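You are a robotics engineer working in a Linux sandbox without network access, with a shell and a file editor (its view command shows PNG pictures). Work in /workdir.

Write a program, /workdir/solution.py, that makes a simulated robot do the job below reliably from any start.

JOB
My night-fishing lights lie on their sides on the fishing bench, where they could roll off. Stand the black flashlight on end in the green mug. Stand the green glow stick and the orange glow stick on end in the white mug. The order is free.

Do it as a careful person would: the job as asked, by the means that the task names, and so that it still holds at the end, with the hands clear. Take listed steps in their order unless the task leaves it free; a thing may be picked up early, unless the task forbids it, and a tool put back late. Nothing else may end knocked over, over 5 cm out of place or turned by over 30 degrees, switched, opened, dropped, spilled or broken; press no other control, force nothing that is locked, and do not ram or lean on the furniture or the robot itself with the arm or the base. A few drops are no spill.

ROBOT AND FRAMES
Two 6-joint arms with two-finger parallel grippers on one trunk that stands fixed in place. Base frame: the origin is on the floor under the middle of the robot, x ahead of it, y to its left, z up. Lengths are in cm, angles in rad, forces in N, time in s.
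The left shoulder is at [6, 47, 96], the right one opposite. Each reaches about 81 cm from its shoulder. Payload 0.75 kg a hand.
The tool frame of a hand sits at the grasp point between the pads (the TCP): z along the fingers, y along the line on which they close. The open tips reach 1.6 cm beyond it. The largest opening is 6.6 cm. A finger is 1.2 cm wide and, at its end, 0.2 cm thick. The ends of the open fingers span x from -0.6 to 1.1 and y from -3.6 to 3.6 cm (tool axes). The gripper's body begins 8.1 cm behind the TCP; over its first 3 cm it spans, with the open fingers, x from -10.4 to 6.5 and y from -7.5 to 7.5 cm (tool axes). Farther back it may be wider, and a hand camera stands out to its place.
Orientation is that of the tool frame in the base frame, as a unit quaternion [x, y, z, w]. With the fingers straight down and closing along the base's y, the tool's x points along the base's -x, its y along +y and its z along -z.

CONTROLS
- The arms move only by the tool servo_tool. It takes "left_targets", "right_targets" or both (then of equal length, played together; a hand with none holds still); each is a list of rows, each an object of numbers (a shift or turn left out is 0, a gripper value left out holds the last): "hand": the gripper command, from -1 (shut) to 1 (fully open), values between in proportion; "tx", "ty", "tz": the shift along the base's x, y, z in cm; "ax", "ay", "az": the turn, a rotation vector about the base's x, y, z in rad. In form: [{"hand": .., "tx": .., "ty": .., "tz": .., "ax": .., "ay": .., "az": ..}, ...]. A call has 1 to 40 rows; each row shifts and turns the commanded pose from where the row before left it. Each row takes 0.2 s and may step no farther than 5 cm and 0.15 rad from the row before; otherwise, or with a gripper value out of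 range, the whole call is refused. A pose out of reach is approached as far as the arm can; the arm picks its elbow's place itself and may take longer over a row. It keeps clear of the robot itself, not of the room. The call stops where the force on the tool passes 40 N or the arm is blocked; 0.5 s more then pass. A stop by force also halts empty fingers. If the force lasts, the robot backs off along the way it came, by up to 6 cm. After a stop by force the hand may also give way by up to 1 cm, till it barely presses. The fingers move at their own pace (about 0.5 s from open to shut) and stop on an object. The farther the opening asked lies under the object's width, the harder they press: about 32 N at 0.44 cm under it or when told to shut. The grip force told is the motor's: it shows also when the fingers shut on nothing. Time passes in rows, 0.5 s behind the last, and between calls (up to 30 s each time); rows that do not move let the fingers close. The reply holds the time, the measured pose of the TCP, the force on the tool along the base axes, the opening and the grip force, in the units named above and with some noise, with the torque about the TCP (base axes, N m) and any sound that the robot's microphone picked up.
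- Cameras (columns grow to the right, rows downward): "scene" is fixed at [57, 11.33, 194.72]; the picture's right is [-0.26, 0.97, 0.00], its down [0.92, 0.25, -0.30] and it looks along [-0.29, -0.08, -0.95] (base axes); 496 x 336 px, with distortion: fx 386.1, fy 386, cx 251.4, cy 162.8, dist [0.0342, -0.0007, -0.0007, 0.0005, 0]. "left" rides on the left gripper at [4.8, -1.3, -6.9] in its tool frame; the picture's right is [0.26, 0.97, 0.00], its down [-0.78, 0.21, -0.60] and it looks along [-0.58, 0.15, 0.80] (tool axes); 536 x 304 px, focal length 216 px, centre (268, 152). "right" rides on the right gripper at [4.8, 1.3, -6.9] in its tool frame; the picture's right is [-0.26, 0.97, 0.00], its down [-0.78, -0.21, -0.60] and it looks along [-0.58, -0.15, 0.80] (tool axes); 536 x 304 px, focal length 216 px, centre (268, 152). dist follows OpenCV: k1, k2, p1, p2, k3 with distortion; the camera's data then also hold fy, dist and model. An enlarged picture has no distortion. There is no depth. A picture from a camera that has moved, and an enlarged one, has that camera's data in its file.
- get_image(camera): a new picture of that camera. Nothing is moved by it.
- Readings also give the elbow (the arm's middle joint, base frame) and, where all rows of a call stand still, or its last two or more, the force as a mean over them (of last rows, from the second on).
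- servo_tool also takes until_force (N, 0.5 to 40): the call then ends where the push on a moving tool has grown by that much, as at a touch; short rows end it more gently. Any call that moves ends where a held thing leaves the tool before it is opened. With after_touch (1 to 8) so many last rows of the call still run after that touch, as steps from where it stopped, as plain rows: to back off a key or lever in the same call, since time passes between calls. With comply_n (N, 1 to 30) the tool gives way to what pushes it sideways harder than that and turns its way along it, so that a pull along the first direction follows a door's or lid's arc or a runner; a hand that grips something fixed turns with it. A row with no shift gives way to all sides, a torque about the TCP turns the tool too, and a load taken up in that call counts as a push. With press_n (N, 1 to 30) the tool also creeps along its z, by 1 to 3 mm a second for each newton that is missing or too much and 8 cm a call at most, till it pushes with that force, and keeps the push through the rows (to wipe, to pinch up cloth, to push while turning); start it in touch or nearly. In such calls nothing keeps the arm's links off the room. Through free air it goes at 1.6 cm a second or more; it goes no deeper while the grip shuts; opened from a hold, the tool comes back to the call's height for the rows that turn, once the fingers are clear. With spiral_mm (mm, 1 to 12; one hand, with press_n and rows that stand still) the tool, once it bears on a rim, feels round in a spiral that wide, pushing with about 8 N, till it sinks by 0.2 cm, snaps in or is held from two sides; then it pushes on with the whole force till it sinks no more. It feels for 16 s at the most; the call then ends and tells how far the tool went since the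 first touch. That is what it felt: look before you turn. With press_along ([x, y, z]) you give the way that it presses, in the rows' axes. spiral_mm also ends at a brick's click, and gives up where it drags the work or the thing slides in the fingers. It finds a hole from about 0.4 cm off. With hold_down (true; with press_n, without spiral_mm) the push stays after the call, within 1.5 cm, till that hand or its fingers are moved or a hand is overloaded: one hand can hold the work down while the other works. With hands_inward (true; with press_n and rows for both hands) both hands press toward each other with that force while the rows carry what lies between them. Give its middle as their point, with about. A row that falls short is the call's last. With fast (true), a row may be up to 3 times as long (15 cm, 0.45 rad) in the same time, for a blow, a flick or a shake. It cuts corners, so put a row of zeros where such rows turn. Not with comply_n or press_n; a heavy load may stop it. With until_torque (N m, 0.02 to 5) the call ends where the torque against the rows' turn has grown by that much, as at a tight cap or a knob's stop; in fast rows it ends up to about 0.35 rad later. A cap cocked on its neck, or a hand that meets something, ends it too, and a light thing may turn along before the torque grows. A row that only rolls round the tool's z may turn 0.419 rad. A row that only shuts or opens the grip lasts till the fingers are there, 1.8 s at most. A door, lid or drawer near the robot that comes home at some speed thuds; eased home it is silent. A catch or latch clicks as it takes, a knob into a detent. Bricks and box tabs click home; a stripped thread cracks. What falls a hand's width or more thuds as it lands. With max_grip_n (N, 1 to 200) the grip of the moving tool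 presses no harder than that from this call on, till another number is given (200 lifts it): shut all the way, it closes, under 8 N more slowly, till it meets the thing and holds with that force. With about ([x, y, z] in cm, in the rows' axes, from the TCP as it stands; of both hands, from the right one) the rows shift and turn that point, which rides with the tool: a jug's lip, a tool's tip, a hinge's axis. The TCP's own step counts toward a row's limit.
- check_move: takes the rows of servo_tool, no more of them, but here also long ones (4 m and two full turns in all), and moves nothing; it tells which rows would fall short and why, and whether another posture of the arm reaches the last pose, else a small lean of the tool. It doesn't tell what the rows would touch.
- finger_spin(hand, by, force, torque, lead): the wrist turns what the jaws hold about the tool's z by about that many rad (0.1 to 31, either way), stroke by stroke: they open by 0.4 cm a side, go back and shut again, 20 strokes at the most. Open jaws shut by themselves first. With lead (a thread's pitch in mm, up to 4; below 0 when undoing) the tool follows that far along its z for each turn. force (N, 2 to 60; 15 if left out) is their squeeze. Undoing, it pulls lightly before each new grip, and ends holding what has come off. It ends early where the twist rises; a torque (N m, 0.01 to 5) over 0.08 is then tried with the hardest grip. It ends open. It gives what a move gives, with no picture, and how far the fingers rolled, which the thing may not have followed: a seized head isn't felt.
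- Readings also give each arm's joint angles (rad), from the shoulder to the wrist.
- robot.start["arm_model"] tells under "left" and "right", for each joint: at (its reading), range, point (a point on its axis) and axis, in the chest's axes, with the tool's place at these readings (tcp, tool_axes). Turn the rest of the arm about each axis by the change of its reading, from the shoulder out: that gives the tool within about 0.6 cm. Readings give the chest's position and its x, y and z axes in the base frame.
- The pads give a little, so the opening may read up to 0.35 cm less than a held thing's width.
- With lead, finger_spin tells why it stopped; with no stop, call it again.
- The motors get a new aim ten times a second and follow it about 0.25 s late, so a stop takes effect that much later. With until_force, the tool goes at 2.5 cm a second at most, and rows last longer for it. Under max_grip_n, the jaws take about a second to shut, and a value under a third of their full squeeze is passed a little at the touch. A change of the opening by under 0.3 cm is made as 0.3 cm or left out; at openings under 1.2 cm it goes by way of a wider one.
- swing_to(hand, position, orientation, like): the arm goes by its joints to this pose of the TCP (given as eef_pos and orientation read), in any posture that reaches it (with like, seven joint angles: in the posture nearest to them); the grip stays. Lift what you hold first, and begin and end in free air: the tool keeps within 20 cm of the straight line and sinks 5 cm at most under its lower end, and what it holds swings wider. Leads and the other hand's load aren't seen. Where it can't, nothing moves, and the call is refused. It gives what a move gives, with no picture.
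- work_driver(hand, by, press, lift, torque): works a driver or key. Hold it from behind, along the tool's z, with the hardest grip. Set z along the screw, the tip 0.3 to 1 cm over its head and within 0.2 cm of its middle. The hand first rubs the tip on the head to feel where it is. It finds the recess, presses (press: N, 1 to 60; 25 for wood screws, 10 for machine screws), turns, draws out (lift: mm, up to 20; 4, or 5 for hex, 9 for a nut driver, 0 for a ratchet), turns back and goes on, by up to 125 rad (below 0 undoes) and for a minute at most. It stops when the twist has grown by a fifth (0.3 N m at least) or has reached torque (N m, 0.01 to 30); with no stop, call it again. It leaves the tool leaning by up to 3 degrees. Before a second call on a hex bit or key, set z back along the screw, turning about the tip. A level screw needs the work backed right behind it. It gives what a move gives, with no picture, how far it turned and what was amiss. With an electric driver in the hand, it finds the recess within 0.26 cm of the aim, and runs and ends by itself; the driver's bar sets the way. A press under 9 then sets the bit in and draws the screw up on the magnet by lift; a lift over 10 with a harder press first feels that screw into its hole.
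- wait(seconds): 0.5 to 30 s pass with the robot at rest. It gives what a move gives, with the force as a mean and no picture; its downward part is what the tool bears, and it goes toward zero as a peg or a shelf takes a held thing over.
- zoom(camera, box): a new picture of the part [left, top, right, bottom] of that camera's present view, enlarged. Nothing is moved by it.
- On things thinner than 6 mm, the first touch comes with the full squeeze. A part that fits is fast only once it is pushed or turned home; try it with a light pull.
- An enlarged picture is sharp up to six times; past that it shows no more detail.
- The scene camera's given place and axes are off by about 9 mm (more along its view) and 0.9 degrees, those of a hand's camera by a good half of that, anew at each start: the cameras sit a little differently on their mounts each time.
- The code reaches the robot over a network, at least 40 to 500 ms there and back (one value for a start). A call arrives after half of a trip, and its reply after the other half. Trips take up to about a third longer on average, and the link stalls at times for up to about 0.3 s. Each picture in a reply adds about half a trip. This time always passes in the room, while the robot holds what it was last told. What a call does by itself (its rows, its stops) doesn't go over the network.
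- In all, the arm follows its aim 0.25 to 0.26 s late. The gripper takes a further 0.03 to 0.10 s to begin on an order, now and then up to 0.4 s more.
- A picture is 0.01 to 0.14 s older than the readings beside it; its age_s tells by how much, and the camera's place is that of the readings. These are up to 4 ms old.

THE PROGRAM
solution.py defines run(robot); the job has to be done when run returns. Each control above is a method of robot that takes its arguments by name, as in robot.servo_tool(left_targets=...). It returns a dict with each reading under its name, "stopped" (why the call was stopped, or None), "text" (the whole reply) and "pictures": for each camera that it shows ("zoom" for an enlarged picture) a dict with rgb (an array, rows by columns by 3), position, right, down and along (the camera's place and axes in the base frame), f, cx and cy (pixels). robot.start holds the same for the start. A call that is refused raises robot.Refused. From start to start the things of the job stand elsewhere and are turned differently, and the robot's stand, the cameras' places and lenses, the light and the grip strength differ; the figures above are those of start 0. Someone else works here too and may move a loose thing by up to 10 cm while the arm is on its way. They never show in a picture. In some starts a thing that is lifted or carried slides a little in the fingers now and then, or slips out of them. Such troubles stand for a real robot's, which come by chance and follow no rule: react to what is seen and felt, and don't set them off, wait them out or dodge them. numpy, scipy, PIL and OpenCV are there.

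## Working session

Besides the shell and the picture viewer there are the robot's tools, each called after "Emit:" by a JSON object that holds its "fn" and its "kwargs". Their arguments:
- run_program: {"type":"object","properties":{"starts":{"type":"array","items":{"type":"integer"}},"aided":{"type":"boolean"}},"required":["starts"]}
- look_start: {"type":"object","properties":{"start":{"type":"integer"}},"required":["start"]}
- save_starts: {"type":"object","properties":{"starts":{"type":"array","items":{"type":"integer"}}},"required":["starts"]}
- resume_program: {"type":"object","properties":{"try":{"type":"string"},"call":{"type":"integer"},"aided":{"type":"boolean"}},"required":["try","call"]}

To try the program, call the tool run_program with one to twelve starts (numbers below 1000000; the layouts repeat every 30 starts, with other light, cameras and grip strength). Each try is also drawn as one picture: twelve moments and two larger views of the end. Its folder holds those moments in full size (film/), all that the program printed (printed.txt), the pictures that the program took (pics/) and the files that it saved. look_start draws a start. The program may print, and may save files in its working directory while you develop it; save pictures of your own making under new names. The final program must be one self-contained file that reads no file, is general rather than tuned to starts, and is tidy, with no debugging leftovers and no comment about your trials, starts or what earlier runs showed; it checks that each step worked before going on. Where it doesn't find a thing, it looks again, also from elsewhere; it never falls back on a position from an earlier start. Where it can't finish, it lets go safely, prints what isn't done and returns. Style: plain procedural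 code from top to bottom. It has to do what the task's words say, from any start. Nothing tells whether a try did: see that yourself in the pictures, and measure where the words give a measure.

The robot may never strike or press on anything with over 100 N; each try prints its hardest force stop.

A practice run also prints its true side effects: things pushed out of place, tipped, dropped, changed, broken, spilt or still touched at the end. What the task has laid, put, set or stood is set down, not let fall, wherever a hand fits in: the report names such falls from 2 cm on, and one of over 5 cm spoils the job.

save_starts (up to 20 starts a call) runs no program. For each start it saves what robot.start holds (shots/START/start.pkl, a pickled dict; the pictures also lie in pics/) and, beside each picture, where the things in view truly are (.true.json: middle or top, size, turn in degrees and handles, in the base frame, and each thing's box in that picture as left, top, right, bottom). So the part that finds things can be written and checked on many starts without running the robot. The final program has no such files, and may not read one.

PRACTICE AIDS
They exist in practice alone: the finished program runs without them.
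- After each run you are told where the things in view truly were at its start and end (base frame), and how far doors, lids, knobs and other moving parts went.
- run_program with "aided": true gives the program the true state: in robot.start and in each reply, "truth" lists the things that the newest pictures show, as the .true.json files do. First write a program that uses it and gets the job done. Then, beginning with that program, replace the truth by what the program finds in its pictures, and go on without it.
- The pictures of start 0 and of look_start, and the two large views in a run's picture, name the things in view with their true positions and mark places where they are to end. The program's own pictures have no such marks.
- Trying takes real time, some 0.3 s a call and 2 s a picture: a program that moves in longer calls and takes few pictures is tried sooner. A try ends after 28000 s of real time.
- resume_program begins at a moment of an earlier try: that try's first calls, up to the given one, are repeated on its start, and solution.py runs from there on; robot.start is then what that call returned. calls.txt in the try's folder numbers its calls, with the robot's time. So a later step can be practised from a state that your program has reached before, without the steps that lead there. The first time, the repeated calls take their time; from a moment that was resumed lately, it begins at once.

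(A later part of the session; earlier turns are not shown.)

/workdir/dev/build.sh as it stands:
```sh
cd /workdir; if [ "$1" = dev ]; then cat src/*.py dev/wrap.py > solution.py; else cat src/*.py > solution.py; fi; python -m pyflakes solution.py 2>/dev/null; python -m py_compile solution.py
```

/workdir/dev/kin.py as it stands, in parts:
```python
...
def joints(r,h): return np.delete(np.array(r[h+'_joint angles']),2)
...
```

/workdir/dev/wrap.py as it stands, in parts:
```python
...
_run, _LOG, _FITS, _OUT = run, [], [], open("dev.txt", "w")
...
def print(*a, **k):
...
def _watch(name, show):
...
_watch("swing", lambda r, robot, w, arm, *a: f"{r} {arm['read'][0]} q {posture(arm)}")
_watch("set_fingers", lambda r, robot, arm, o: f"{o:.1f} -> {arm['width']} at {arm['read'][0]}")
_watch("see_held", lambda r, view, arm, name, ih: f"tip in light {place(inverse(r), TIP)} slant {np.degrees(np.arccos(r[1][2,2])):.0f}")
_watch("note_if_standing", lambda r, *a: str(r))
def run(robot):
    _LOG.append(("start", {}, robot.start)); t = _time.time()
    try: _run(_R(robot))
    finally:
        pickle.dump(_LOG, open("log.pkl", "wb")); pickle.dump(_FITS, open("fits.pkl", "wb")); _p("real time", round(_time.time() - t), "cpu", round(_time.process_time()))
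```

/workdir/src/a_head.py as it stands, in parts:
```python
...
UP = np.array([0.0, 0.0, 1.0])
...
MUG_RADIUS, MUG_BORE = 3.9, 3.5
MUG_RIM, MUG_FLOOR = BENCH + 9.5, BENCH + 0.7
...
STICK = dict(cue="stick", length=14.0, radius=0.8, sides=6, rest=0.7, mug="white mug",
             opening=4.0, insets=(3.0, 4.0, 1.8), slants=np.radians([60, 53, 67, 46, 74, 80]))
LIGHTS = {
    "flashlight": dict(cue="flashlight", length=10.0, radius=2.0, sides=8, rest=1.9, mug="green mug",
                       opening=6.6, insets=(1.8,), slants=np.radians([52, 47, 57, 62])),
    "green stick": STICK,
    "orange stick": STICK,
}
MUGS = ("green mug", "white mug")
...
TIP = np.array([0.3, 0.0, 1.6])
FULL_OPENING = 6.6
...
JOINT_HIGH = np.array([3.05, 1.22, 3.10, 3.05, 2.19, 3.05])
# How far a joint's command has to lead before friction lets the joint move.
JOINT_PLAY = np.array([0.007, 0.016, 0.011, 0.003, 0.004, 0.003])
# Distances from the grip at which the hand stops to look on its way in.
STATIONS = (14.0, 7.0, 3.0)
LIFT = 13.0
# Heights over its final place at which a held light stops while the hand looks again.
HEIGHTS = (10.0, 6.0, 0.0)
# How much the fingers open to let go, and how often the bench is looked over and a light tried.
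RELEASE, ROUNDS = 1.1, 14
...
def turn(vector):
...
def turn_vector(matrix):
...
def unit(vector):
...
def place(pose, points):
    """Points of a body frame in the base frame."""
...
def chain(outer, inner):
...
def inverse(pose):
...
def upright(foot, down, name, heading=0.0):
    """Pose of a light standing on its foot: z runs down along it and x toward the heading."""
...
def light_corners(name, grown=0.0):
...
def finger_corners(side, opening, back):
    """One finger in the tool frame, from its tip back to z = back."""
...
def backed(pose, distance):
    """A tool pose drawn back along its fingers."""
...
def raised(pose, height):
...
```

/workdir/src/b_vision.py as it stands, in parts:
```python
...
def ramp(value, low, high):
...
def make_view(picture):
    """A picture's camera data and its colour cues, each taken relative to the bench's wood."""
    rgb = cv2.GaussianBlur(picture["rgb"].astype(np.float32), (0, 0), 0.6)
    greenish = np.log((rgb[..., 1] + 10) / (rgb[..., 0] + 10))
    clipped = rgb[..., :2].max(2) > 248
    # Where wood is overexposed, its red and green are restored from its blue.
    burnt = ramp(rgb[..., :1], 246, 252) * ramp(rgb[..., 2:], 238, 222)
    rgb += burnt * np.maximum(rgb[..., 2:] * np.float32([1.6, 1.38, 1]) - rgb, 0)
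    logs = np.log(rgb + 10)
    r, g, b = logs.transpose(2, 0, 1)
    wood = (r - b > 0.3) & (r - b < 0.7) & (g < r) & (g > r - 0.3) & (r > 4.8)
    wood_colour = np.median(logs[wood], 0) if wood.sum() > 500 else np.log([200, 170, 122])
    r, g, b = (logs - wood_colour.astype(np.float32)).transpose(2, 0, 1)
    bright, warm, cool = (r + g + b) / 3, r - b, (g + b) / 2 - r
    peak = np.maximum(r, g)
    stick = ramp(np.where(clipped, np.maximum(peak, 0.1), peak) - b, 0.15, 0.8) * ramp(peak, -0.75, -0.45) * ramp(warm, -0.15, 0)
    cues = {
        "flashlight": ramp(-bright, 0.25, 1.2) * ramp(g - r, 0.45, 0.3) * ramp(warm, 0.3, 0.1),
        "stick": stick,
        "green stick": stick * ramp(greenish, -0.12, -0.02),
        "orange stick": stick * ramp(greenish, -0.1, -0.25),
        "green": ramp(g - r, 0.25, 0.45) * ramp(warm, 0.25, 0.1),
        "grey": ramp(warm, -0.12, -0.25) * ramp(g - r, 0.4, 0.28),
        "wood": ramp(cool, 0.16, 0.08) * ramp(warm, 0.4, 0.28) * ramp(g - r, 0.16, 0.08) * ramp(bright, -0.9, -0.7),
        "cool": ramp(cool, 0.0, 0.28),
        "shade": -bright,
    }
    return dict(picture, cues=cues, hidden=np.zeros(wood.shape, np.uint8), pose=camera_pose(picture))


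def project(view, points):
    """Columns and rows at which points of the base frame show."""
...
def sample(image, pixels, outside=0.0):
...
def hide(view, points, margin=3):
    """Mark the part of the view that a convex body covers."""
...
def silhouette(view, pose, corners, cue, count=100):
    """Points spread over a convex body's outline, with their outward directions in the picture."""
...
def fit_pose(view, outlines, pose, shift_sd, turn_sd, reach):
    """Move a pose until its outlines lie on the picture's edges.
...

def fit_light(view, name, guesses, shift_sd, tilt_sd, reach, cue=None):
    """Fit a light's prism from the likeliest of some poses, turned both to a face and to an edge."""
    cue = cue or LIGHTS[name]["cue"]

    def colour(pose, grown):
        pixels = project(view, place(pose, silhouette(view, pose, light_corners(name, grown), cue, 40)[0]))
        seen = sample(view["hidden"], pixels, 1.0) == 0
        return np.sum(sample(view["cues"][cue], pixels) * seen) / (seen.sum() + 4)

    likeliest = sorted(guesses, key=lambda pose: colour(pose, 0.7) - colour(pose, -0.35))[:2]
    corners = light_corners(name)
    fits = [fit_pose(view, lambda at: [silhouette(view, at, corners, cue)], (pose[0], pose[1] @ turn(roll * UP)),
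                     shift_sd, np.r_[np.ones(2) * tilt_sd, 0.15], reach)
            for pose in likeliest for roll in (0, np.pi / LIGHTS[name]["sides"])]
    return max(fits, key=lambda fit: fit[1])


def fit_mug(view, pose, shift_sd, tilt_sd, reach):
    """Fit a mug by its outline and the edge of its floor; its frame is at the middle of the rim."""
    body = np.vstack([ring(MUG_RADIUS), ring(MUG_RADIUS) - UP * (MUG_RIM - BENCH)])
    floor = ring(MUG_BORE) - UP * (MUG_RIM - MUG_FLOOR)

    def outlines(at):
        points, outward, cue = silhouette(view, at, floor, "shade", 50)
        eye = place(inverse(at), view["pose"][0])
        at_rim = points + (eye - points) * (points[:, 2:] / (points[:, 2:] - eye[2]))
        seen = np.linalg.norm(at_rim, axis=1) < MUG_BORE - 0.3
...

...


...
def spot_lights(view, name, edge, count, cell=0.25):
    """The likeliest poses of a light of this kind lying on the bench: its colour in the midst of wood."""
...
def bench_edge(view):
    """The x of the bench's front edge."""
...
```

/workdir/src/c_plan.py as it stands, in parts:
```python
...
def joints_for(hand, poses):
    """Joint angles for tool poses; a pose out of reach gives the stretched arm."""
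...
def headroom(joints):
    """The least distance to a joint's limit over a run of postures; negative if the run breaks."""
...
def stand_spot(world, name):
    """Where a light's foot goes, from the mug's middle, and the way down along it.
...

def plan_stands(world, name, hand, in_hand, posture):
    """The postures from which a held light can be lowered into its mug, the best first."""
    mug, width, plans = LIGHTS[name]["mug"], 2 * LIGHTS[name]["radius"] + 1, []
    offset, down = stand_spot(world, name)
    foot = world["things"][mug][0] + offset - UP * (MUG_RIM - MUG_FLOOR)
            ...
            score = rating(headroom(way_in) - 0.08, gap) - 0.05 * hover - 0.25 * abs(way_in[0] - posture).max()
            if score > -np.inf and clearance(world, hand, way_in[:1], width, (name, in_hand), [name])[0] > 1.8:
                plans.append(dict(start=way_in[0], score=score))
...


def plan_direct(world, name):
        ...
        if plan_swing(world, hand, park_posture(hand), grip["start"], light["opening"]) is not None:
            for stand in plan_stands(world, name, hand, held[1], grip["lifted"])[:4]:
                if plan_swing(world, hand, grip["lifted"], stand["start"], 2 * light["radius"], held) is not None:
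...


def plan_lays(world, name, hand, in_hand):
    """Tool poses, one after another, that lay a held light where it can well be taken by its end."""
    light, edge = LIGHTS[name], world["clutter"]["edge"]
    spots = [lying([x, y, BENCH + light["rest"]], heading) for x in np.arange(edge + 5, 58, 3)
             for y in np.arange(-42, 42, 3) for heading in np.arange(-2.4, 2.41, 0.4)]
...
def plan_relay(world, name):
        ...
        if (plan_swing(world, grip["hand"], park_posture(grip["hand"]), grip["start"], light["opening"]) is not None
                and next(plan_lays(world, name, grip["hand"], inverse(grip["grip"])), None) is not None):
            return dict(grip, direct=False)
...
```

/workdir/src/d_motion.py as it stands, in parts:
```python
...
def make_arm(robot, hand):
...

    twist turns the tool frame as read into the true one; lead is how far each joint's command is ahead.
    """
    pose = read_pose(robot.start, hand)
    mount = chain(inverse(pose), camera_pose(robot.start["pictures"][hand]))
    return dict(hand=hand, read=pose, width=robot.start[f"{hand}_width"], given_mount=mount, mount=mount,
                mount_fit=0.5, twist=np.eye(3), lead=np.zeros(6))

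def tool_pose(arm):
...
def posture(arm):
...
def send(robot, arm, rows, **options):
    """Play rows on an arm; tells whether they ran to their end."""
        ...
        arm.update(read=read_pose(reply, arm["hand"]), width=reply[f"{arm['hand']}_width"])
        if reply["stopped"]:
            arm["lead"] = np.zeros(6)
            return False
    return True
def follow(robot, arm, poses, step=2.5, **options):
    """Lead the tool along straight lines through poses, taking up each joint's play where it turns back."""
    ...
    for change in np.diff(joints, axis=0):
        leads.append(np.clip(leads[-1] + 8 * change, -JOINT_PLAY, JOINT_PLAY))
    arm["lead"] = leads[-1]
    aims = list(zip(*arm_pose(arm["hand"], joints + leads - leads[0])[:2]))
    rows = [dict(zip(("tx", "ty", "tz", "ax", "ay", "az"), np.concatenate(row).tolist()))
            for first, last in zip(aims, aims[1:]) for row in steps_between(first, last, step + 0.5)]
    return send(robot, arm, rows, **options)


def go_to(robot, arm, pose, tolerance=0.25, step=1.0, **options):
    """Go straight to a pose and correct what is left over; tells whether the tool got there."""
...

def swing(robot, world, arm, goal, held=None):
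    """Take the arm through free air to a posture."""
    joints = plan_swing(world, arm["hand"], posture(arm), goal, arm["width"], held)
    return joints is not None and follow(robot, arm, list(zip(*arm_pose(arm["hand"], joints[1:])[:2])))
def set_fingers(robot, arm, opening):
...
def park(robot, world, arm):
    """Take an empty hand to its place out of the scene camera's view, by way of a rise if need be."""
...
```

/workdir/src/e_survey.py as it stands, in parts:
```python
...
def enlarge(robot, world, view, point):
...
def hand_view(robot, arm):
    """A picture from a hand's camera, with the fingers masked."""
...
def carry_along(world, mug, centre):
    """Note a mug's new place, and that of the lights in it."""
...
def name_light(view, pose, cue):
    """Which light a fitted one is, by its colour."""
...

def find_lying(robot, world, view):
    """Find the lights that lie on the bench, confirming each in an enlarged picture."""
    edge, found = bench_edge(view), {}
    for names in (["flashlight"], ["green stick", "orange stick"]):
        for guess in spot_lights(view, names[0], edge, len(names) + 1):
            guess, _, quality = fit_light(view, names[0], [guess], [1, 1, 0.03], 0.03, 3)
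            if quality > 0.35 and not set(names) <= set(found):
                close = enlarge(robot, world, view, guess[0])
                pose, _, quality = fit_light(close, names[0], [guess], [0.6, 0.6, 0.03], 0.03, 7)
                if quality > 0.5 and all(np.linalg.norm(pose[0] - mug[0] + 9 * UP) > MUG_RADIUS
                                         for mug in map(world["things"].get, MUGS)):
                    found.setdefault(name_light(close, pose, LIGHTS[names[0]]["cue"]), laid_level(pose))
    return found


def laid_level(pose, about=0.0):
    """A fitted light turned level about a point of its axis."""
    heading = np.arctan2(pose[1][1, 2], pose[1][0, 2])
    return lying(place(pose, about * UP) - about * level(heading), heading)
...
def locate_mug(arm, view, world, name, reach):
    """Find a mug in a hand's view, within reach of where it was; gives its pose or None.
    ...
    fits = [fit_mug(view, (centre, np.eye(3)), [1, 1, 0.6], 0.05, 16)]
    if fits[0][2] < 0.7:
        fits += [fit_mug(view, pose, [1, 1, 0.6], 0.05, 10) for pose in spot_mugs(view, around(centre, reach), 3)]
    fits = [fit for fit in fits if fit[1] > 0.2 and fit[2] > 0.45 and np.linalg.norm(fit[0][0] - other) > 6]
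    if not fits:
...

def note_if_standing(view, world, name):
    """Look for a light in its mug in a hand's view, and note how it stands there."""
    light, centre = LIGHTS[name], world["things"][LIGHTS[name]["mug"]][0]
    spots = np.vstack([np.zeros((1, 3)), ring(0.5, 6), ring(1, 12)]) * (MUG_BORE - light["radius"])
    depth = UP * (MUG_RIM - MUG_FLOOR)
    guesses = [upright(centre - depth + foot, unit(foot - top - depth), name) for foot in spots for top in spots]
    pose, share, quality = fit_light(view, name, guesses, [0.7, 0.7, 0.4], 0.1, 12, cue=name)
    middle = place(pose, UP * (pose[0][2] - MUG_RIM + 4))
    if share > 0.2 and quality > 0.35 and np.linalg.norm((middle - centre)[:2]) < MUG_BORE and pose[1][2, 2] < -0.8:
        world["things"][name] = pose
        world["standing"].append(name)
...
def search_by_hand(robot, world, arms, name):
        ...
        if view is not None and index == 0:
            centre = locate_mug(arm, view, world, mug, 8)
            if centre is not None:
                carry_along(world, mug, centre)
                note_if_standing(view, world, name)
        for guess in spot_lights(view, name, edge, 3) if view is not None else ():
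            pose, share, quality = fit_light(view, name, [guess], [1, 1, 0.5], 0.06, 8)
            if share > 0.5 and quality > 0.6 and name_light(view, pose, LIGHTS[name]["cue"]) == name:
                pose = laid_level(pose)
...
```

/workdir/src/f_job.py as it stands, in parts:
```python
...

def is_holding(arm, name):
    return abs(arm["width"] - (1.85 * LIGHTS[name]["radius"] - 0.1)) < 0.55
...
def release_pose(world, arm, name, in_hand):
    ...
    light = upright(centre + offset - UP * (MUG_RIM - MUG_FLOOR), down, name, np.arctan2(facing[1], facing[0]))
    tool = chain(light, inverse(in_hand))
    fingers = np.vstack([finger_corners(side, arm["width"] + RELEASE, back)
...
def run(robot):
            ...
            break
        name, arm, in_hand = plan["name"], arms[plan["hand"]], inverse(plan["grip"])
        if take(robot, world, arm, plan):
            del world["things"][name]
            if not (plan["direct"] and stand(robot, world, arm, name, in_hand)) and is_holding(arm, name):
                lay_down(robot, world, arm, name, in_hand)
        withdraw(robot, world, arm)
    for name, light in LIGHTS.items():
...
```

```bash
cd /workdir; python - <<'E'
def sub(path,*pairs):
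    s=open(path).read()
    for a,b in pairs:
        assert a in s,(path,a)
        s=s.replace(a,b)
    open(path,'w').write(s)
def between(path,a,b,new):
    s=open(path).read(); i=s.index(a); j=s.index(b,i) if b else len(s)
    open(path,'w').write(s[:i]+new+s[j:])
open('dev/ed.py','w').write('''def sub(path,*pairs):
    s=open(path).read()
    for a,b in pairs:
        assert a in s,(path,a)
        s=s.replace(a,b)
    open(path,'w').write(s)
def between(path,a,b,new):
    s=open(path).read(); i=s.index(a); j=s.index(b,i) if b else len(s)
    open(path,'w').write(s[:i]+new+s[j:])
A,B,C,D,E,F=['/workdir/src/'+n+'.py' for n in ('a_head','b_vision','c_plan','d_motion','e_survey','f_job')]
''')
exec(open('dev/ed.py').read())
sub(A,('JOINT_PLAY = np.array([0.007, 0.016, 0.011, 0.003, 0.004, 0.003])','JOINT_PLAY = np.array([0.004, 0.016, 0.010, 0.004, 0.004, 0.004])'),
      ("# How far a joint's command has to lead before friction lets the joint move.","# A first guess at how far a joint's command has to lead before friction lets the joint move."))
sub(B,('stick * ramp(greenish, -0.12, -0.02),','stick * np.maximum(ramp(g - r, 0.08, 0.25), clipped * ramp(greenish, -0.08, -0.02)),'),
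      ('stick * ramp(greenish, -0.1, -0.25),','stick * np.maximum(ramp(g - r, -0.03, -0.18), clipped * ramp(greenish, -0.03, -0.1)),'))
between(B,'def fit_light','def fit_mug','''def light_outline(view, pose, corners, cue):
    """A light's outline, with enough points on each end to tell where it is."""
    points, outward, _ = silhouette(view, pose, corners, cue, 600)
    part = np.round(points[:, 2] / corners[:, 2].max() * 0.5001)
    groups = [(np.flatnonzero(part == end), count) for end, count in ((-1, 20), (0, 60), (1, 20))]
    chosen = np.concatenate([group[np.arange(count) * len(group) // count] for group, count in groups if len(group)])
    return points[chosen], outward[chosen], cue


def light_colour(view, name, cue, pose, grown):
    """The mean of a cue along a line that runs outside a light's outline, or inside it."""
    pixels = project(view, place(pose, light_outline(view, pose, light_corners(name, grown), cue)[0]))
    seen = sample(view["hidden"], pixels, 1.0) == 0
    return np.sum(sample(view["cues"][cue], pixels) * seen) / (seen.sum() + 4)


def fit_light(view, name, cue, guesses, shift_sd, tilt_sd, reach):
    """Fit a light's prism from the likeliest of some poses, turned both to a face and to an edge."""
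    corners = light_corners(name)
    guesses = sorted(guesses, key=lambda pose: light_colour(view, name, cue, pose, 0.6) - light_colour(view, name, cue, pose, -0.3))
    fits = [fit_pose(view, lambda at: [light_outline(view, at, corners, cue)], (pose[0], pose[1] @ turn(roll * UP)),
                     shift_sd, np.r_[np.ones(2) * tilt_sd, 0.15], reach)
            for pose in guesses[:2] for roll in (0, np.pi / LIGHTS[name]["sides"])]
    return max(fits, key=lambda fit: fit[1])


def nearby(pose, reach, angle):
    """Poses of a lying light all round a given one."""
    steps = np.linspace(-reach, reach, 7)
    return [(place(pose, [0, across, along]), turn(swivel * UP) @ pose[1])
            for across in steps for along in steps[1::2] for swivel in (-angle, 0, angle)]


''')
sub(D,('twist=np.eye(3), lead=np.zeros(6))','twist=np.eye(3), play=JOINT_PLAY, lead=np.zeros(6), held=None)'),
      ("lead is how far each joint's command is ahead.\n","lead is how far each joint's command is ahead\n    within its play; held is the name of the light in the fingers and its pose in the tool frame.\n"),
      ('8 * change, -JOINT_PLAY, JOINT_PLAY))\n    arm["lead"] = leads[-1]\n','8 * change, -arm["play"], arm["play"]))\n'),
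      ('''    return send(robot, arm, rows, **options)
''','''    if not send(robot, arm, rows, **options):
        arm["lead"] = np.zeros(6)
        return False
    arm["lead"] = leads[-1]
    if abs(joints[-1] - joints[0]).max() < 0.15:
        taken_up = leads[-1] - leads[0] + joints[-1] - joints_for(arm["hand"], [arm["read"]])[0]
        reversed_ = abs(leads[-1] - leads[0]) > 1.6 * arm["play"]
        play = np.clip(0.4 * arm["play"] + 0.3 * abs(taken_up), 0.4 * JOINT_PLAY, 2 * JOINT_PLAY)
        arm["play"] = np.where(reversed_, play, arm["play"])
        arm["lead"] = np.clip(np.where(abs(leads[-1]) > 0.9 * abs(arm["play"]), 2 * leads[-1], leads[0] + taken_up),
                              -arm["play"], arm["play"])
    return True
'''),
      ('''        if reply["stopped"]:
            arm["lead"] = np.zeros(6)
''','''        if reply["stopped"]:
'''),
      ('def swing(robot, world, arm, goal, held=None):','def swing(robot, world, arm, goal):'),('goal, arm["width"], held)','goal, arm["width"], arm["held"])'))
between(E,'def find_lying','def laid_level','''def find_lying(robot, world, view):
    """Find the lights that lie on the bench, confirming each in an enlarged picture."""
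    edge, found = bench_edge(view), {}
    for names in (["flashlight"], ["green stick", "orange stick"]):
        kind, cue = names[0], LIGHTS[names[0]]["cue"]
        for guess in spot_lights(view, kind, edge, len(names) + 1):
            guess, _, quality = fit_light(view, kind, cue, nearby(guess, 1.5, 0.12), [1, 1, 0.03], [0.1, 0.02], 3)
            in_mug = any(np.linalg.norm((guess[0] - world["things"][mug][0])[:2]) < MUG_RADIUS for mug in MUGS)
            if quality > 0.35 and not in_mug and not set(names) <= set(found):
                close = enlarge(robot, world, view, guess[0])
                guesses = nearby(laid_level(guess), 1.0, 0.1)
                pose, _, quality = fit_light(close, kind, cue, guesses, [0.6, 0.6, 0.03], [0.1, 0.02], 8)
                if quality > 0.45:
                    found.setdefault(name_light(close, pose, cue), laid_level(pose))
    return found


''')
sub(E,('if fit[1] > 0.2 and fit[2] > 0.45 and','if fit[1] > 0.12 and fit[1] + fit[2] > 0.75 and'),
 ('''    pose, share, quality = fit_light(view, name, guesses, [0.7, 0.7, 0.4], 0.1, 12, cue=name)
    middle = place(pose, UP * (pose[0][2] - MUG_RIM + 4))
    if share > 0.2 and quality > 0.35 and np.linalg.norm((middle - centre)[:2]) < MUG_BORE and pose[1][2, 2] < -0.8:
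''','''    pose, _, quality = fit_light(view, name, name, guesses, [0.7, 0.7, 0.3], 0.1, 12)
    inside = np.linalg.norm((pose[0] - centre)[:2]) < MUG_BORE and pose[1][2, 2] < -0.8
    if inside and quality > 0.4 and light_colour(view, name, name, pose, -0.4) > 0.5:
'''),
 ('fit_light(view, name, [guess], [1, 1, 0.5], 0.06, 8)','fit_light(view, name, name, nearby(guess, 1.5, 0.12), [1, 1, 0.5], [0.1, 0.05], 8)'),
 ('if share > 0.5 and quality > 0.6 and name_light(view, pose, LIGHTS[name]["cue"]) == name:','if share > 0.5 and quality > 0.6:'))
between(F,'def is_holding','def run(','''def is_holding(arm):
    """Tell from the fingers' width whether the light is still between them."""
    if arm["held"] and abs(arm["width"] - (1.85 * LIGHTS[arm["held"][0]]["radius"] - 0.1)) > 0.55:
        print(f"The {arm['held'][0]} is not in the fingers.")
        arm["held"] = None
    return arm["held"] is not None


def see_lying(robot, arm, plan, light, reach):
    """Find the light ahead of the fingers, within reach of where it was; gives its pose or None."""
    name, view = plan["name"], hand_view(robot, arm)
    pose, share, quality = fit_light(view, name, name, nearby(light, reach, 0.1), [1, 1, 0.2 + 0.2 * reach], [0.1, 0.04], 14)
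    pose = laid_level(pose, plan["hold"][1] - LIGHTS[name]["length"] / 2)
    moved = np.linalg.norm(chain(pose, plan["grip"])[0] - chain(light, plan["grip"])[0])
    return pose if share > 0.3 and quality > 0.45 and moved < reach + 0.8 else None


def take(robot, world, arm, plan):
    """Grip a lying light and lift it; tells whether it is in the hand."""
    name, light = plan["name"], plan["light"]
    set_fingers(robot, arm, LIGHTS[name]["opening"])
    if not swing(robot, world, arm, plan["start"]):
        return False
    for back, reach in zip(STATIONS[1:] + (0.9,), (2.5, 1.5, 1.0)):
        light = see_lying(robot, arm, plan, light, reach)
        if light is None:
            print(f"The {name} is not where it was.")
            return False
        tool = chain(light, plan["grip"])
        if not go_to(robot, arm, backed(tool, back), 0.15 + 0.06 * back):
            print(f"The hand was held up on its way to the {name}.")
            return False
    follow(robot, arm, [raised(tool, -LIGHTS[name]["sink"])], 0.5)
    set_fingers(robot, arm, 0)
    arm["held"] = name, inverse(plan["grip"])
    if is_holding(arm):
        del world["things"][name]
        follow(robot, arm, [raised(tool, 1.5), (tool[0] + plan["lift"], tool[1])], 1.5)
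    return is_holding(arm)


def see_held(robot, arm, gripped):
    """Find how the light sits in the fingers now; gives the view, with the light masked."""
    name, view = arm["held"][0], hand_view(robot, arm)
    from_tool, pivot = dict(view, pose=arm["mount"]), place(inverse(gripped), TIP) * UP
    slides = [chain(gripped, chain((pivot, turn([0, angle, 0])), (np.array([across, 0, along]) - pivot, np.eye(3))))
              for angle in np.linspace(-0.6, 0.6, 13) for along in (-1, 0, 1, 2) for across in (-0.5, 0, 0.5)]
    still, slid = (fit_light(from_tool, name, name, guesses, [0.3, 0.12, 0.3], [0.025, 0.04], 14)
                   for guesses in ([gripped], slides))
    pose, _, quality = slid if slid[1] > still[1] + 0.1 else still
    if quality > 0.4:
        across = unit(np.cross(pose[1][:, 2], gripped[1][:, 0]))
        arm["held"] = name, (pose[0], np.column_stack([np.cross(across, pose[1][:, 2]), across, pose[1][:, 2]]))
    hide(view, place(chain(tool_pose(arm), arm["held"][1]), light_corners(name, 0.1)))
    return view


def foot_of(tool, held):
    return place(chain(tool, held[1]), UP * LIGHTS[held[0]]["length"] / 2)


def release_pose(world, arm):
    """The tool pose, nearest to its present heading, that stands the held light in its mug.

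    It is raised as far as is needed for the opening fingers to stay off the rim.
    """
    name, in_hand = arm["held"]
    offset, down = stand_spot(world, name)
    centre = world["things"][LIGHTS[name]["mug"]][0]
    facing = chain(tool_pose(arm), in_hand)[1][:, 0]
    light = upright(centre + offset - UP * (MUG_RIM - MUG_FLOOR), down, name, np.arctan2(facing[1], facing[0]))
    tool = chain((light[0] + UP * (centre[2] - MUG_RIM) * 0, light[1]), inverse(in_hand))
    fingers = np.vstack([finger_corners(side, arm["width"] + RELEASE, back)
                         for side in (-1, 1) for back in np.arange(-4, 1.6, 0.2)])
    fingers = place(tool, fingers) - centre
    over_rim = fingers[np.hypot(fingers[:, 0], fingers[:, 1]) > MUG_BORE - 0.3]
    return raised(tool, max(0.0, 0.1 - over_rim[:, 2].min()))


def go_above_mug(robot, world, arm):
    """Bring the held light upright over its mug, first lifting it clear if it is in there."""
    short = MUG_RIM + 2.5 - foot_of(tool_pose(arm), arm["held"])[2]
    if short > 0.5:
        follow(robot, arm, [raised(tool_pose(arm), short)], 1.0)
    plans = plan_stands(world, arm["hand"], arm["held"], posture(arm)) if is_holding(arm) else []
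    return any(is_holding(arm) and swing(robot, world, arm, plan["start"]) for plan in plans[:4])


def seek_mug(robot, world, arm, gripped):
    """Look from several sides for a mug that has been moved; gives its place or None."""
    position, rotation = tool_pose(arm)
    ahead, aside = unit(rotation[:, 2] * [1, 1, 0]), rotation[:, 1]
    bowed = turn(0.6 * np.cross(UP, ahead)) @ rotation
    for shift in (5 * aside, -5 * aside, -8 * ahead, 7 * ahead):
        goal = joints_for(arm["hand"], [(position * [1, 1, 0] + shift + UP * (MUG_RIM + 17), bowed)])
        if headroom(goal) > 0 and swing(robot, world, arm, goal[0]) and is_holding(arm):
            centre = locate_mug(arm, see_held(robot, arm, gripped), world, LIGHTS[arm["held"][0]]["mug"], 14)
            if centre is not None:
                return centre
    return None


def stand(robot, world, arm):
    """Carry the held light to its mug and stand it in there; tells whether it was seen standing."""
    (name, gripped), heights = arm["held"], []
    mug = LIGHTS[name]["mug"]
    for _ in range(12):
        if not heights and not go_above_mug(robot, world, arm):
            return False
        heights = heights or list(HEIGHTS)
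        centre = locate_mug(arm, see_held(robot, arm, gripped), world, mug, 0)
        if centre is None:
            print(f"The {mug} is not where it was.")
            follow(robot, arm, [raised(tool_pose(arm), max(0.0, MUG_RIM + 3 - foot_of(tool_pose(arm), arm["held"])[2]))])
            centre, heights = seek_mug(robot, world, arm, gripped), []
            if centre is None:
                return False
        carry_along(world, mug, centre)
        tool = release_pose(world, arm)
        off = foot_of(tool_pose(arm), arm["held"]) - foot_of(tool, arm["held"])
        astray = np.linalg.norm(off[:2])
        if not heights or astray > 3.5 or np.linalg.norm(turn_vector(tool[1] @ tool_pose(arm)[1].T)) > 0.3:
            heights = []
            continue
        height = off[2] if astray > 0.9 and heights[0] < HEIGHTS[0] else heights.pop(0)
        arrived = go_to(robot, arm, raised(tool, height))
        if not is_holding(arm):
            return False
        if not arrived:
            print(f"The {name} was held up on its way into the {mug}.")
            heights = []
        elif not heights:
            follow(robot, arm, [raised(tool, -0.1)], 0.4)
            let_go(robot, arm)
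            return note_if_standing(arm, hand_view(robot, arm), world, name)
    return False


def let_go(robot, arm):
    """Open the fingers a little and draw them back from what they held."""
    set_fingers(robot, arm, arm["width"] + RELEASE)
    arm["held"] = None
    follow(robot, arm, [backed(tool_pose(arm), 5)], 0.8)
    set_fingers(robot, arm, FULL_OPENING)


def lay_down(robot, world, arm):
    """Lay the held light on the bench, where it is easy to take up again."""
    for tool in plan_lays(world, arm["hand"], arm["held"]):
        if swing(robot, world, arm, joints_for(arm["hand"], [raised(tool, LIFT)])[0]):
            go_to(robot, arm, raised(tool, 1.2))
            follow(robot, arm, [raised(tool, -0.1)], 0.4)
            let_go(robot, arm)
        if not is_holding(arm):
            return


def withdraw(robot, world, arm):
    """Bring an empty hand back from wherever it stopped."""
    position, rotation = tool_pose(arm)
    if position[2] < MUG_RIM:
        set_fingers(robot, arm, max(arm["width"], STICK["opening"]))
        follow(robot, arm, [backed((position, rotation), min(12, (position[2] - MUG_RIM - 2) / rotation[2, 2]))], 1.5)
    park(robot, world, arm)


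''')
sub(F,('    tool = chain((light[0] + UP * (centre[2] - MUG_RIM) * 0, light[1]), inverse(in_hand))','    tool = chain(light, inverse(in_hand))'),
 ('''        name, arm, in_hand = plan["name"], arms[plan["hand"]], inverse(plan["grip"])
        if take(robot, world, arm, plan):
            del world["things"][name]
            if not (plan["direct"] and stand(robot, world, arm, name, in_hand)) and is_holding(arm, name):
                lay_down(robot, world, arm, name, in_hand)
''','''        arm = arms[plan["hand"]]
        if take(robot, world, arm, plan) and plan["direct"]:
            stand(robot, world, arm)
        if is_holding(arm):
            lay_down(robot, world, arm)
'''))
sub(A,('opening=4.0, insets','opening=4.0, sink=0.5, insets'),('opening=6.6, insets','opening=6.6, sink=0.2, insets'),('HEIGHTS = (10.0, 6.0, 0.0)','HEIGHTS = (10.0, 6.0, 0.7)'))
sub(E,('''    if fits[0][2] < 0.7:
''','''    if reach and fits[0][2] < 0.7:
'''),
('''def note_if_standing(view, world, name):
    """Look for a light in its mug in a hand's view, and note how it stands there."""
    light, centre = LIGHTS[name], world["things"][LIGHTS[name]["mug"]][0]
''','''def note_if_standing(arm, view, world, name):
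    """Look for a light in its mug in a hand's view, and note how it stands there."""
    light = LIGHTS[name]
    centre = locate_mug(arm, view, world, light["mug"], 6)
    if centre is not None:
        carry_along(world, light["mug"], centre)
    centre = world["things"][light["mug"]][0]
'''),
('''            centre = locate_mug(arm, view, world, mug, 8)
            if centre is not None:
                carry_along(world, mug, centre)
                note_if_standing(view, world, name)
''','''            note_if_standing(arm, view, world, name)
'''))
sub(C,('def plan_stands(world, name, hand, in_hand, posture):','def plan_stands(world, hand, held, posture):'),
 ('''    mug, width, plans = LIGHTS[name]["mug"]''','''    name, in_hand = held
    mug, width, plans = LIGHTS[name]["mug"]'''),('width, (name, in_hand), [name])[0]','width, held, [name])[0]'),
 ('plan_stands(world, name, hand, held[1], grip["lifted"])','plan_stands(world, hand, held, grip["lifted"])'),
 ('def plan_lays(world, name, hand, in_hand):','def plan_lays(world, hand, held):'),
 ('''    light, edge = LIGHTS[name], world["clutter"]["edge"]
    spots''','''    name, in_hand = held
    light, edge = LIGHTS[name], world["clutter"]["edge"]
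    spots'''),
 ('plan_lays(world, name, grip["hand"], inverse(grip["grip"]))','plan_lays(world, grip["hand"], (name, inverse(grip["grip"])))'))
sub('dev/wrap.py',('''lambda r, view, arm, name, ih: f"tip in light {place(inverse(r), TIP)} slant {np.degrees(np.arccos(r[1][2,2])):.0f}")''','''lambda r, robot, arm, g: f"tip in light {place(inverse(arm['held'][1]), TIP)} slant {np.degrees(np.arccos(arm['held'][1][1][2,2])):.0f}")'''),
 ('''f"{o:.1f} -> {arm['width']} at {arm['read'][0]}"''','''f"{o:.1f} -> {arm['width']} at {arm['read'][0]} F {_LOG[-2][2].get(arm['hand']+'_contact_force')} play {1000*arm['play']}"'''),
 ('''_watch("note_if_standing"''','''_watch("light_colour", lambda r, v, n, c, p, g: g == -0.4 and f"{r:.2f}")
_watch("note_if_standing"'''))
E
sh dev/build.sh dev
```

```text
(no output)
```

Emit:
{"fn": "run_program", "kwargs": {"starts": [2,8,12], "aided": true}}

```text
start 2: the program ran to its end; ended at 249 s after 148 calls; force stops 0; side effects: none; picture: runs/008_start2/film.png
truly, at the start (base frame, cm): flashlight middle [36.9, -29.2, 90.0], turned 98.0 degrees; mug middle [47.8, -31.8, 92.7], turned 18.0 degrees; glow stick middle [46.0, -16.4, 88.7], turned 36.0 degrees; mug middle [50.8, 4.0, 92.7], turned -64.0 degrees; glow stick middle [54.1, 17.6, 88.7], turned 170.0 degrees; aerator switch middle [49.4, 32.5, 98.5], turned to -0.0 degrees (shut 0.0, open 50.0); minnow pail middle [63.1, 32.0, 96.0], turned -90.0 degrees; morel mushroom middle [47.3, -46.8, 89.3], turned 164.0 degrees; ice maker start button middle [62.1, -26.0, 94.0], slid to -0.0 (shut 0.0, open 0.4); morel mushroom middle [47.2, -51.9, 89.3], turned 172.0 degrees
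truly, at the end (base frame, cm): flashlight middle [45.6, -32.3, 93.7], turned 38.0 degrees; mug middle [47.7, -31.6, 92.7], turned 19.0 degrees; glow stick middle [51.1, 5.3, 95.7], turned 132.0 degrees; mug middle [50.8, 4.0, 92.7], turned -64.0 degrees; glow stick middle [48.3, 5.6, 95.7], turned 2.0 degrees; aerator switch middle [49.4, 32.5, 98.5], turned to -0.0 degrees (shut 0.0, open 50.0); morel mushroom middle [47.3, -46.8, 89.3], turned 164.0 degrees; morel mushroom middle [47.2, -51.9, 89.3], turned 172.0 degrees; minnow pail middle [63.1, 32.0, 96.0], turned -90.0 degrees; morel mushroom middle [58.3, -47.2, 89.3], turned -163.0 degrees; morel mushroom middle [58.2, -42.1, 89.3], turned -176.0 degrees; morel mushroom middle [58.2, -51.9, 89.3], turned 172.0 degrees
truly, parts that move: aerator switch turns from 0 (shut) to 50 (open) degrees: -0 at the start, -0 to -0 on the way, -0 at the end; ice maker start button slides from 0 (shut) to 4 (open) mm: -0 at the start, -0 to -0 on the way, -0 at the end; dehydrator door turns from 0 (shut) to 120 (open) degrees: 0 at the start, 0 to 0 on the way, 0 at the end; ice maker lid turns from 0 (shut) to 100 (open) degrees: -0 at the start, -0 to -0 on the way, -0 at the end; camp cabinet top drawer slides from 0 (shut) to 392 (open) mm: 0 at the start, 0 to 0 on the way, 0 at the end; camp cabinet third drawer slides from 0 (shut) to 392 (open) mm: 0 at the start, 0 to 0 on the way, 0 at the end; scale hook slides from 0 (shut) to 35 (open) mm: -0 at the start, -0 to -0 on the way, -0 at the end
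The orange stick is not where it was.
   STOPPED 111 stopped in row 6 (left hand): the held thing left the tool; the commanded pose is now the measured one
The orange stick is not in the fingers.
The flashlight stands in the green mug.
The green stick stands in the white mug.
The orange stick stands in the white mug.

start 8: the program ran to its end; ended at 703 s after 373 calls; force stops 1, the hardest at 44 N; side effects: none; picture: runs/008_start8/film.png
truly, at the start (base frame, cm): flashlight middle [49.9, -32.3, 90.0], turned -171.0 degrees; mug middle [54.2, -23.0, 92.7], turned 180.0 degrees; glow stick middle [53.5, -10.2, 88.7], turned 63.0 degrees; mug middle [57.4, 11.0, 92.7], turned -7.0 degrees; glow stick middle [45.3, 13.5, 88.7], turned -94.0 degrees; aerator switch middle [54.4, 37.5, 98.5], turned to -0.0 degrees (shut 0.0, open 50.0); dehydrator door middle [62.0, -75.4, 103.2], turned to 0.0 degrees (shut 0.0, open 120.0); minnow pail middle [68.1, 37.0, 96.0], turned -90.0 degrees; morel mushroom middle [52.2, -46.9, 89.3], turned 172.0 degrees
truly, at the end (base frame, cm): flashlight middle [55.3, -24.2, 93.7], turned -146.0 degrees; mug middle [54.2, -23.0, 92.7], turned -180.0 degrees; glow stick middle [51.2, -38.7, 88.7], turned 45.0 degrees; mug middle [57.4, 11.0, 92.7], turned -7.0 degrees; glow stick middle [56.9, 11.3, 95.7], turned 45.0 degrees; aerator switch middle [54.4, 37.5, 98.5], turned to -0.0 degrees (shut 0.0, open 50.0); morel mushroom middle [52.2, -46.9, 89.3], turned 172.0 degrees; morel mushroom middle [55.0, -42.7, 89.3], turned 163.0 degrees; morel mushroom middle [63.3, -46.9, 89.3], turned 172.0 degrees; minnow pail middle [68.1, 37.0, 96.0], turned -90.0 degrees; morel mushroom middle [63.4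, -42.2, 89.3], turned -162.0 degrees; morel mushroom middle [63.3, -37.1, 89.3], turned -176.0 degrees; dehydrator door middle [62.0, -75.4, 103.2], turned to 0.0 degrees (shut 0.0, open 120.0)
truly, parts that move: aerator switch turns from 0 (shut) to 50 (open) degrees: -0 at the start, -0 to -0 on the way, -0 at the end; dehydrator door turns from 0 (shut) to 120 (open) degrees: 0 at the start, 0 to 0 on the way, 0 at the end; ice maker lid turns from 0 (shut) to 100 (open) degrees: -0 at the start, -0 to -0 on the way, -0 at the end; camp cabinet top drawer slides from 0 (shut) to 392 (open) mm: 0 at the start, 0 to 0 on the way, 0 at the end; ice maker start button slides from 0 (shut) to 4 (open) mm: -0 at the start, -0 to -0 on the way, -0 at the end; scale hook slides from 0 (shut) to 35 (open) mm: -0 at the start, -0 to -0 on the way, -0 at the end
The orange stick is not where it was.
The white mug is not where it was.
   STOPPED 105 stopped in row 9 (right hand): the held thing left the tool; the commanded pose is now the measured one
The flashlight is not in the fingers.
   STOPPED 124 stopped in row 8 (right hand): the held thing left the tool; the commanded pose is now the measured one
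The flashlight is not in the fingers.
   STOPPED 193 stopped in row 5 (right hand): the held thing left the tool; the commanded pose is now the measured one
The green stick is not in the fingers.
   STOPPED 318 stopped in row 1 (right hand): the force on the tool passed its limit at 44 N (the readings are from after the stop); the commanded pose is now the measured one
The green stick is not in the fingers.
The flashlight stands in the green mug.
Not done: the green stick does not stand in the white mug.
The orange stick stands in the white mug.

start 12: the program ran to its end; ended at 300 s after 165 calls; force stops 0; side effects: glow stick is still touched; picture: runs/008_start12/film.png
truly, at the start (base frame, cm): flashlight middle [38.0, -31.5, 90.0], turned -82.0 degrees; mug middle [49.6, -23.4, 92.7], turned 4.0 degrees; glow stick middle [40.4, -12.5, 88.7], turned 137.0 degrees; mug middle [43.4, 3.2, 92.7], turned -117.0 degrees; glow stick middle [39.9, 18.3, 88.7], turned 73.0 degrees; aerator switch middle [49.4, 37.5, 98.5], turned to -0.0 degrees (shut 0.0, open 50.0); minnow pail middle [63.1, 37.0, 96.0], turned -90.0 degrees; morel mushroom middle [47.3, -41.8, 89.3], turned 164.0 degrees; morel mushroom middle [47.2, -46.9, 89.3], turned 172.0 degrees; ice maker start button middle [62.1, -21.0, 94.0], slid to -0.0 (shut 0.0, open 0.4); morel mushroom middle [58.2, -37.1, 89.3], turned -176.0 degrees
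truly, at the end (base frame, cm): flashlight middle [47.3, -23.8, 93.7], turned 12.0 degrees; mug middle [49.6, -23.4, 92.7], turned 4.0 degrees; glow stick middle [32.7, -46.8, 113.9], turned 180.0 degrees; mug middle [43.8, 3.3, 92.7], turned -120.0 degrees; glow stick middle [55.4, 17.6, 88.7], turned 155.0 degrees; aerator switch middle [49.4, 37.5, 98.5], turned to -0.0 degrees (shut 0.0, open 50.0); morel mushroom middle [47.2, -46.9, 89.3], turned 172.0 degrees; morel mushroom middle [47.3, -41.8, 89.3], turned 164.0 degrees; minnow pail middle [63.1, 37.0, 96.0], turned -90.0 degrees; morel mushroom middle [58.2, -46.9, 89.3], turned 172.0 degrees; morel mushroom middle [58.3, -42.2, 89.3], turned -163.0 degrees; morel mushroom middle [58.2, -37.1, 89.3], turned -176.0 degrees; dehydrator door middle [57.0, -75.4, 103.2], turned to 0.0 degrees (shut 0.0, open 120.0)
truly, parts that move: aerator switch turns from 0 (shut) to 50 (open) degrees: -0 at the start, -0 to -0 on the way, -0 at the end; ice maker start button slides from 0 (shut) to 4 (open) mm: -0 at the start, -0 to -0 on the way, -0 at the end; dehydrator door turns from 0 (shut) to 120 (open) degrees: 0 at the start, 0 to 0 on the way, 0 at the end; ice maker lid turns from 0 (shut) to 100 (open) degrees: -0 at the start, -0 to -0 on the way, -0 at the end; camp cabinet third drawer slides from 0 (shut) to 392 (open) mm: 0 at the start, 0 to 0 on the way, 0 at the end; camp cabinet top drawer slides from 0 (shut) to 392 (open) mm: 0 at the start, 0 to 0 on the way, 0 at the end
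The white mug is not where it was.
The white mug is not where it was.
The white mug is not where it was.
The white mug is not where it was.
The white mug is not where it was.
The white mug is not where it was.
   STOPPED 116 stopped in row 2 (left hand): the force on the tool changed by as much as was asked; the commanded pose now lies on the row's line, as far along as the tool got
The white mug is not where it was.
The flashlight stands in the green mug.
Not done: the green stick does not stand in the white mug.
Not done: the orange stick does not stand in the white mug.
```

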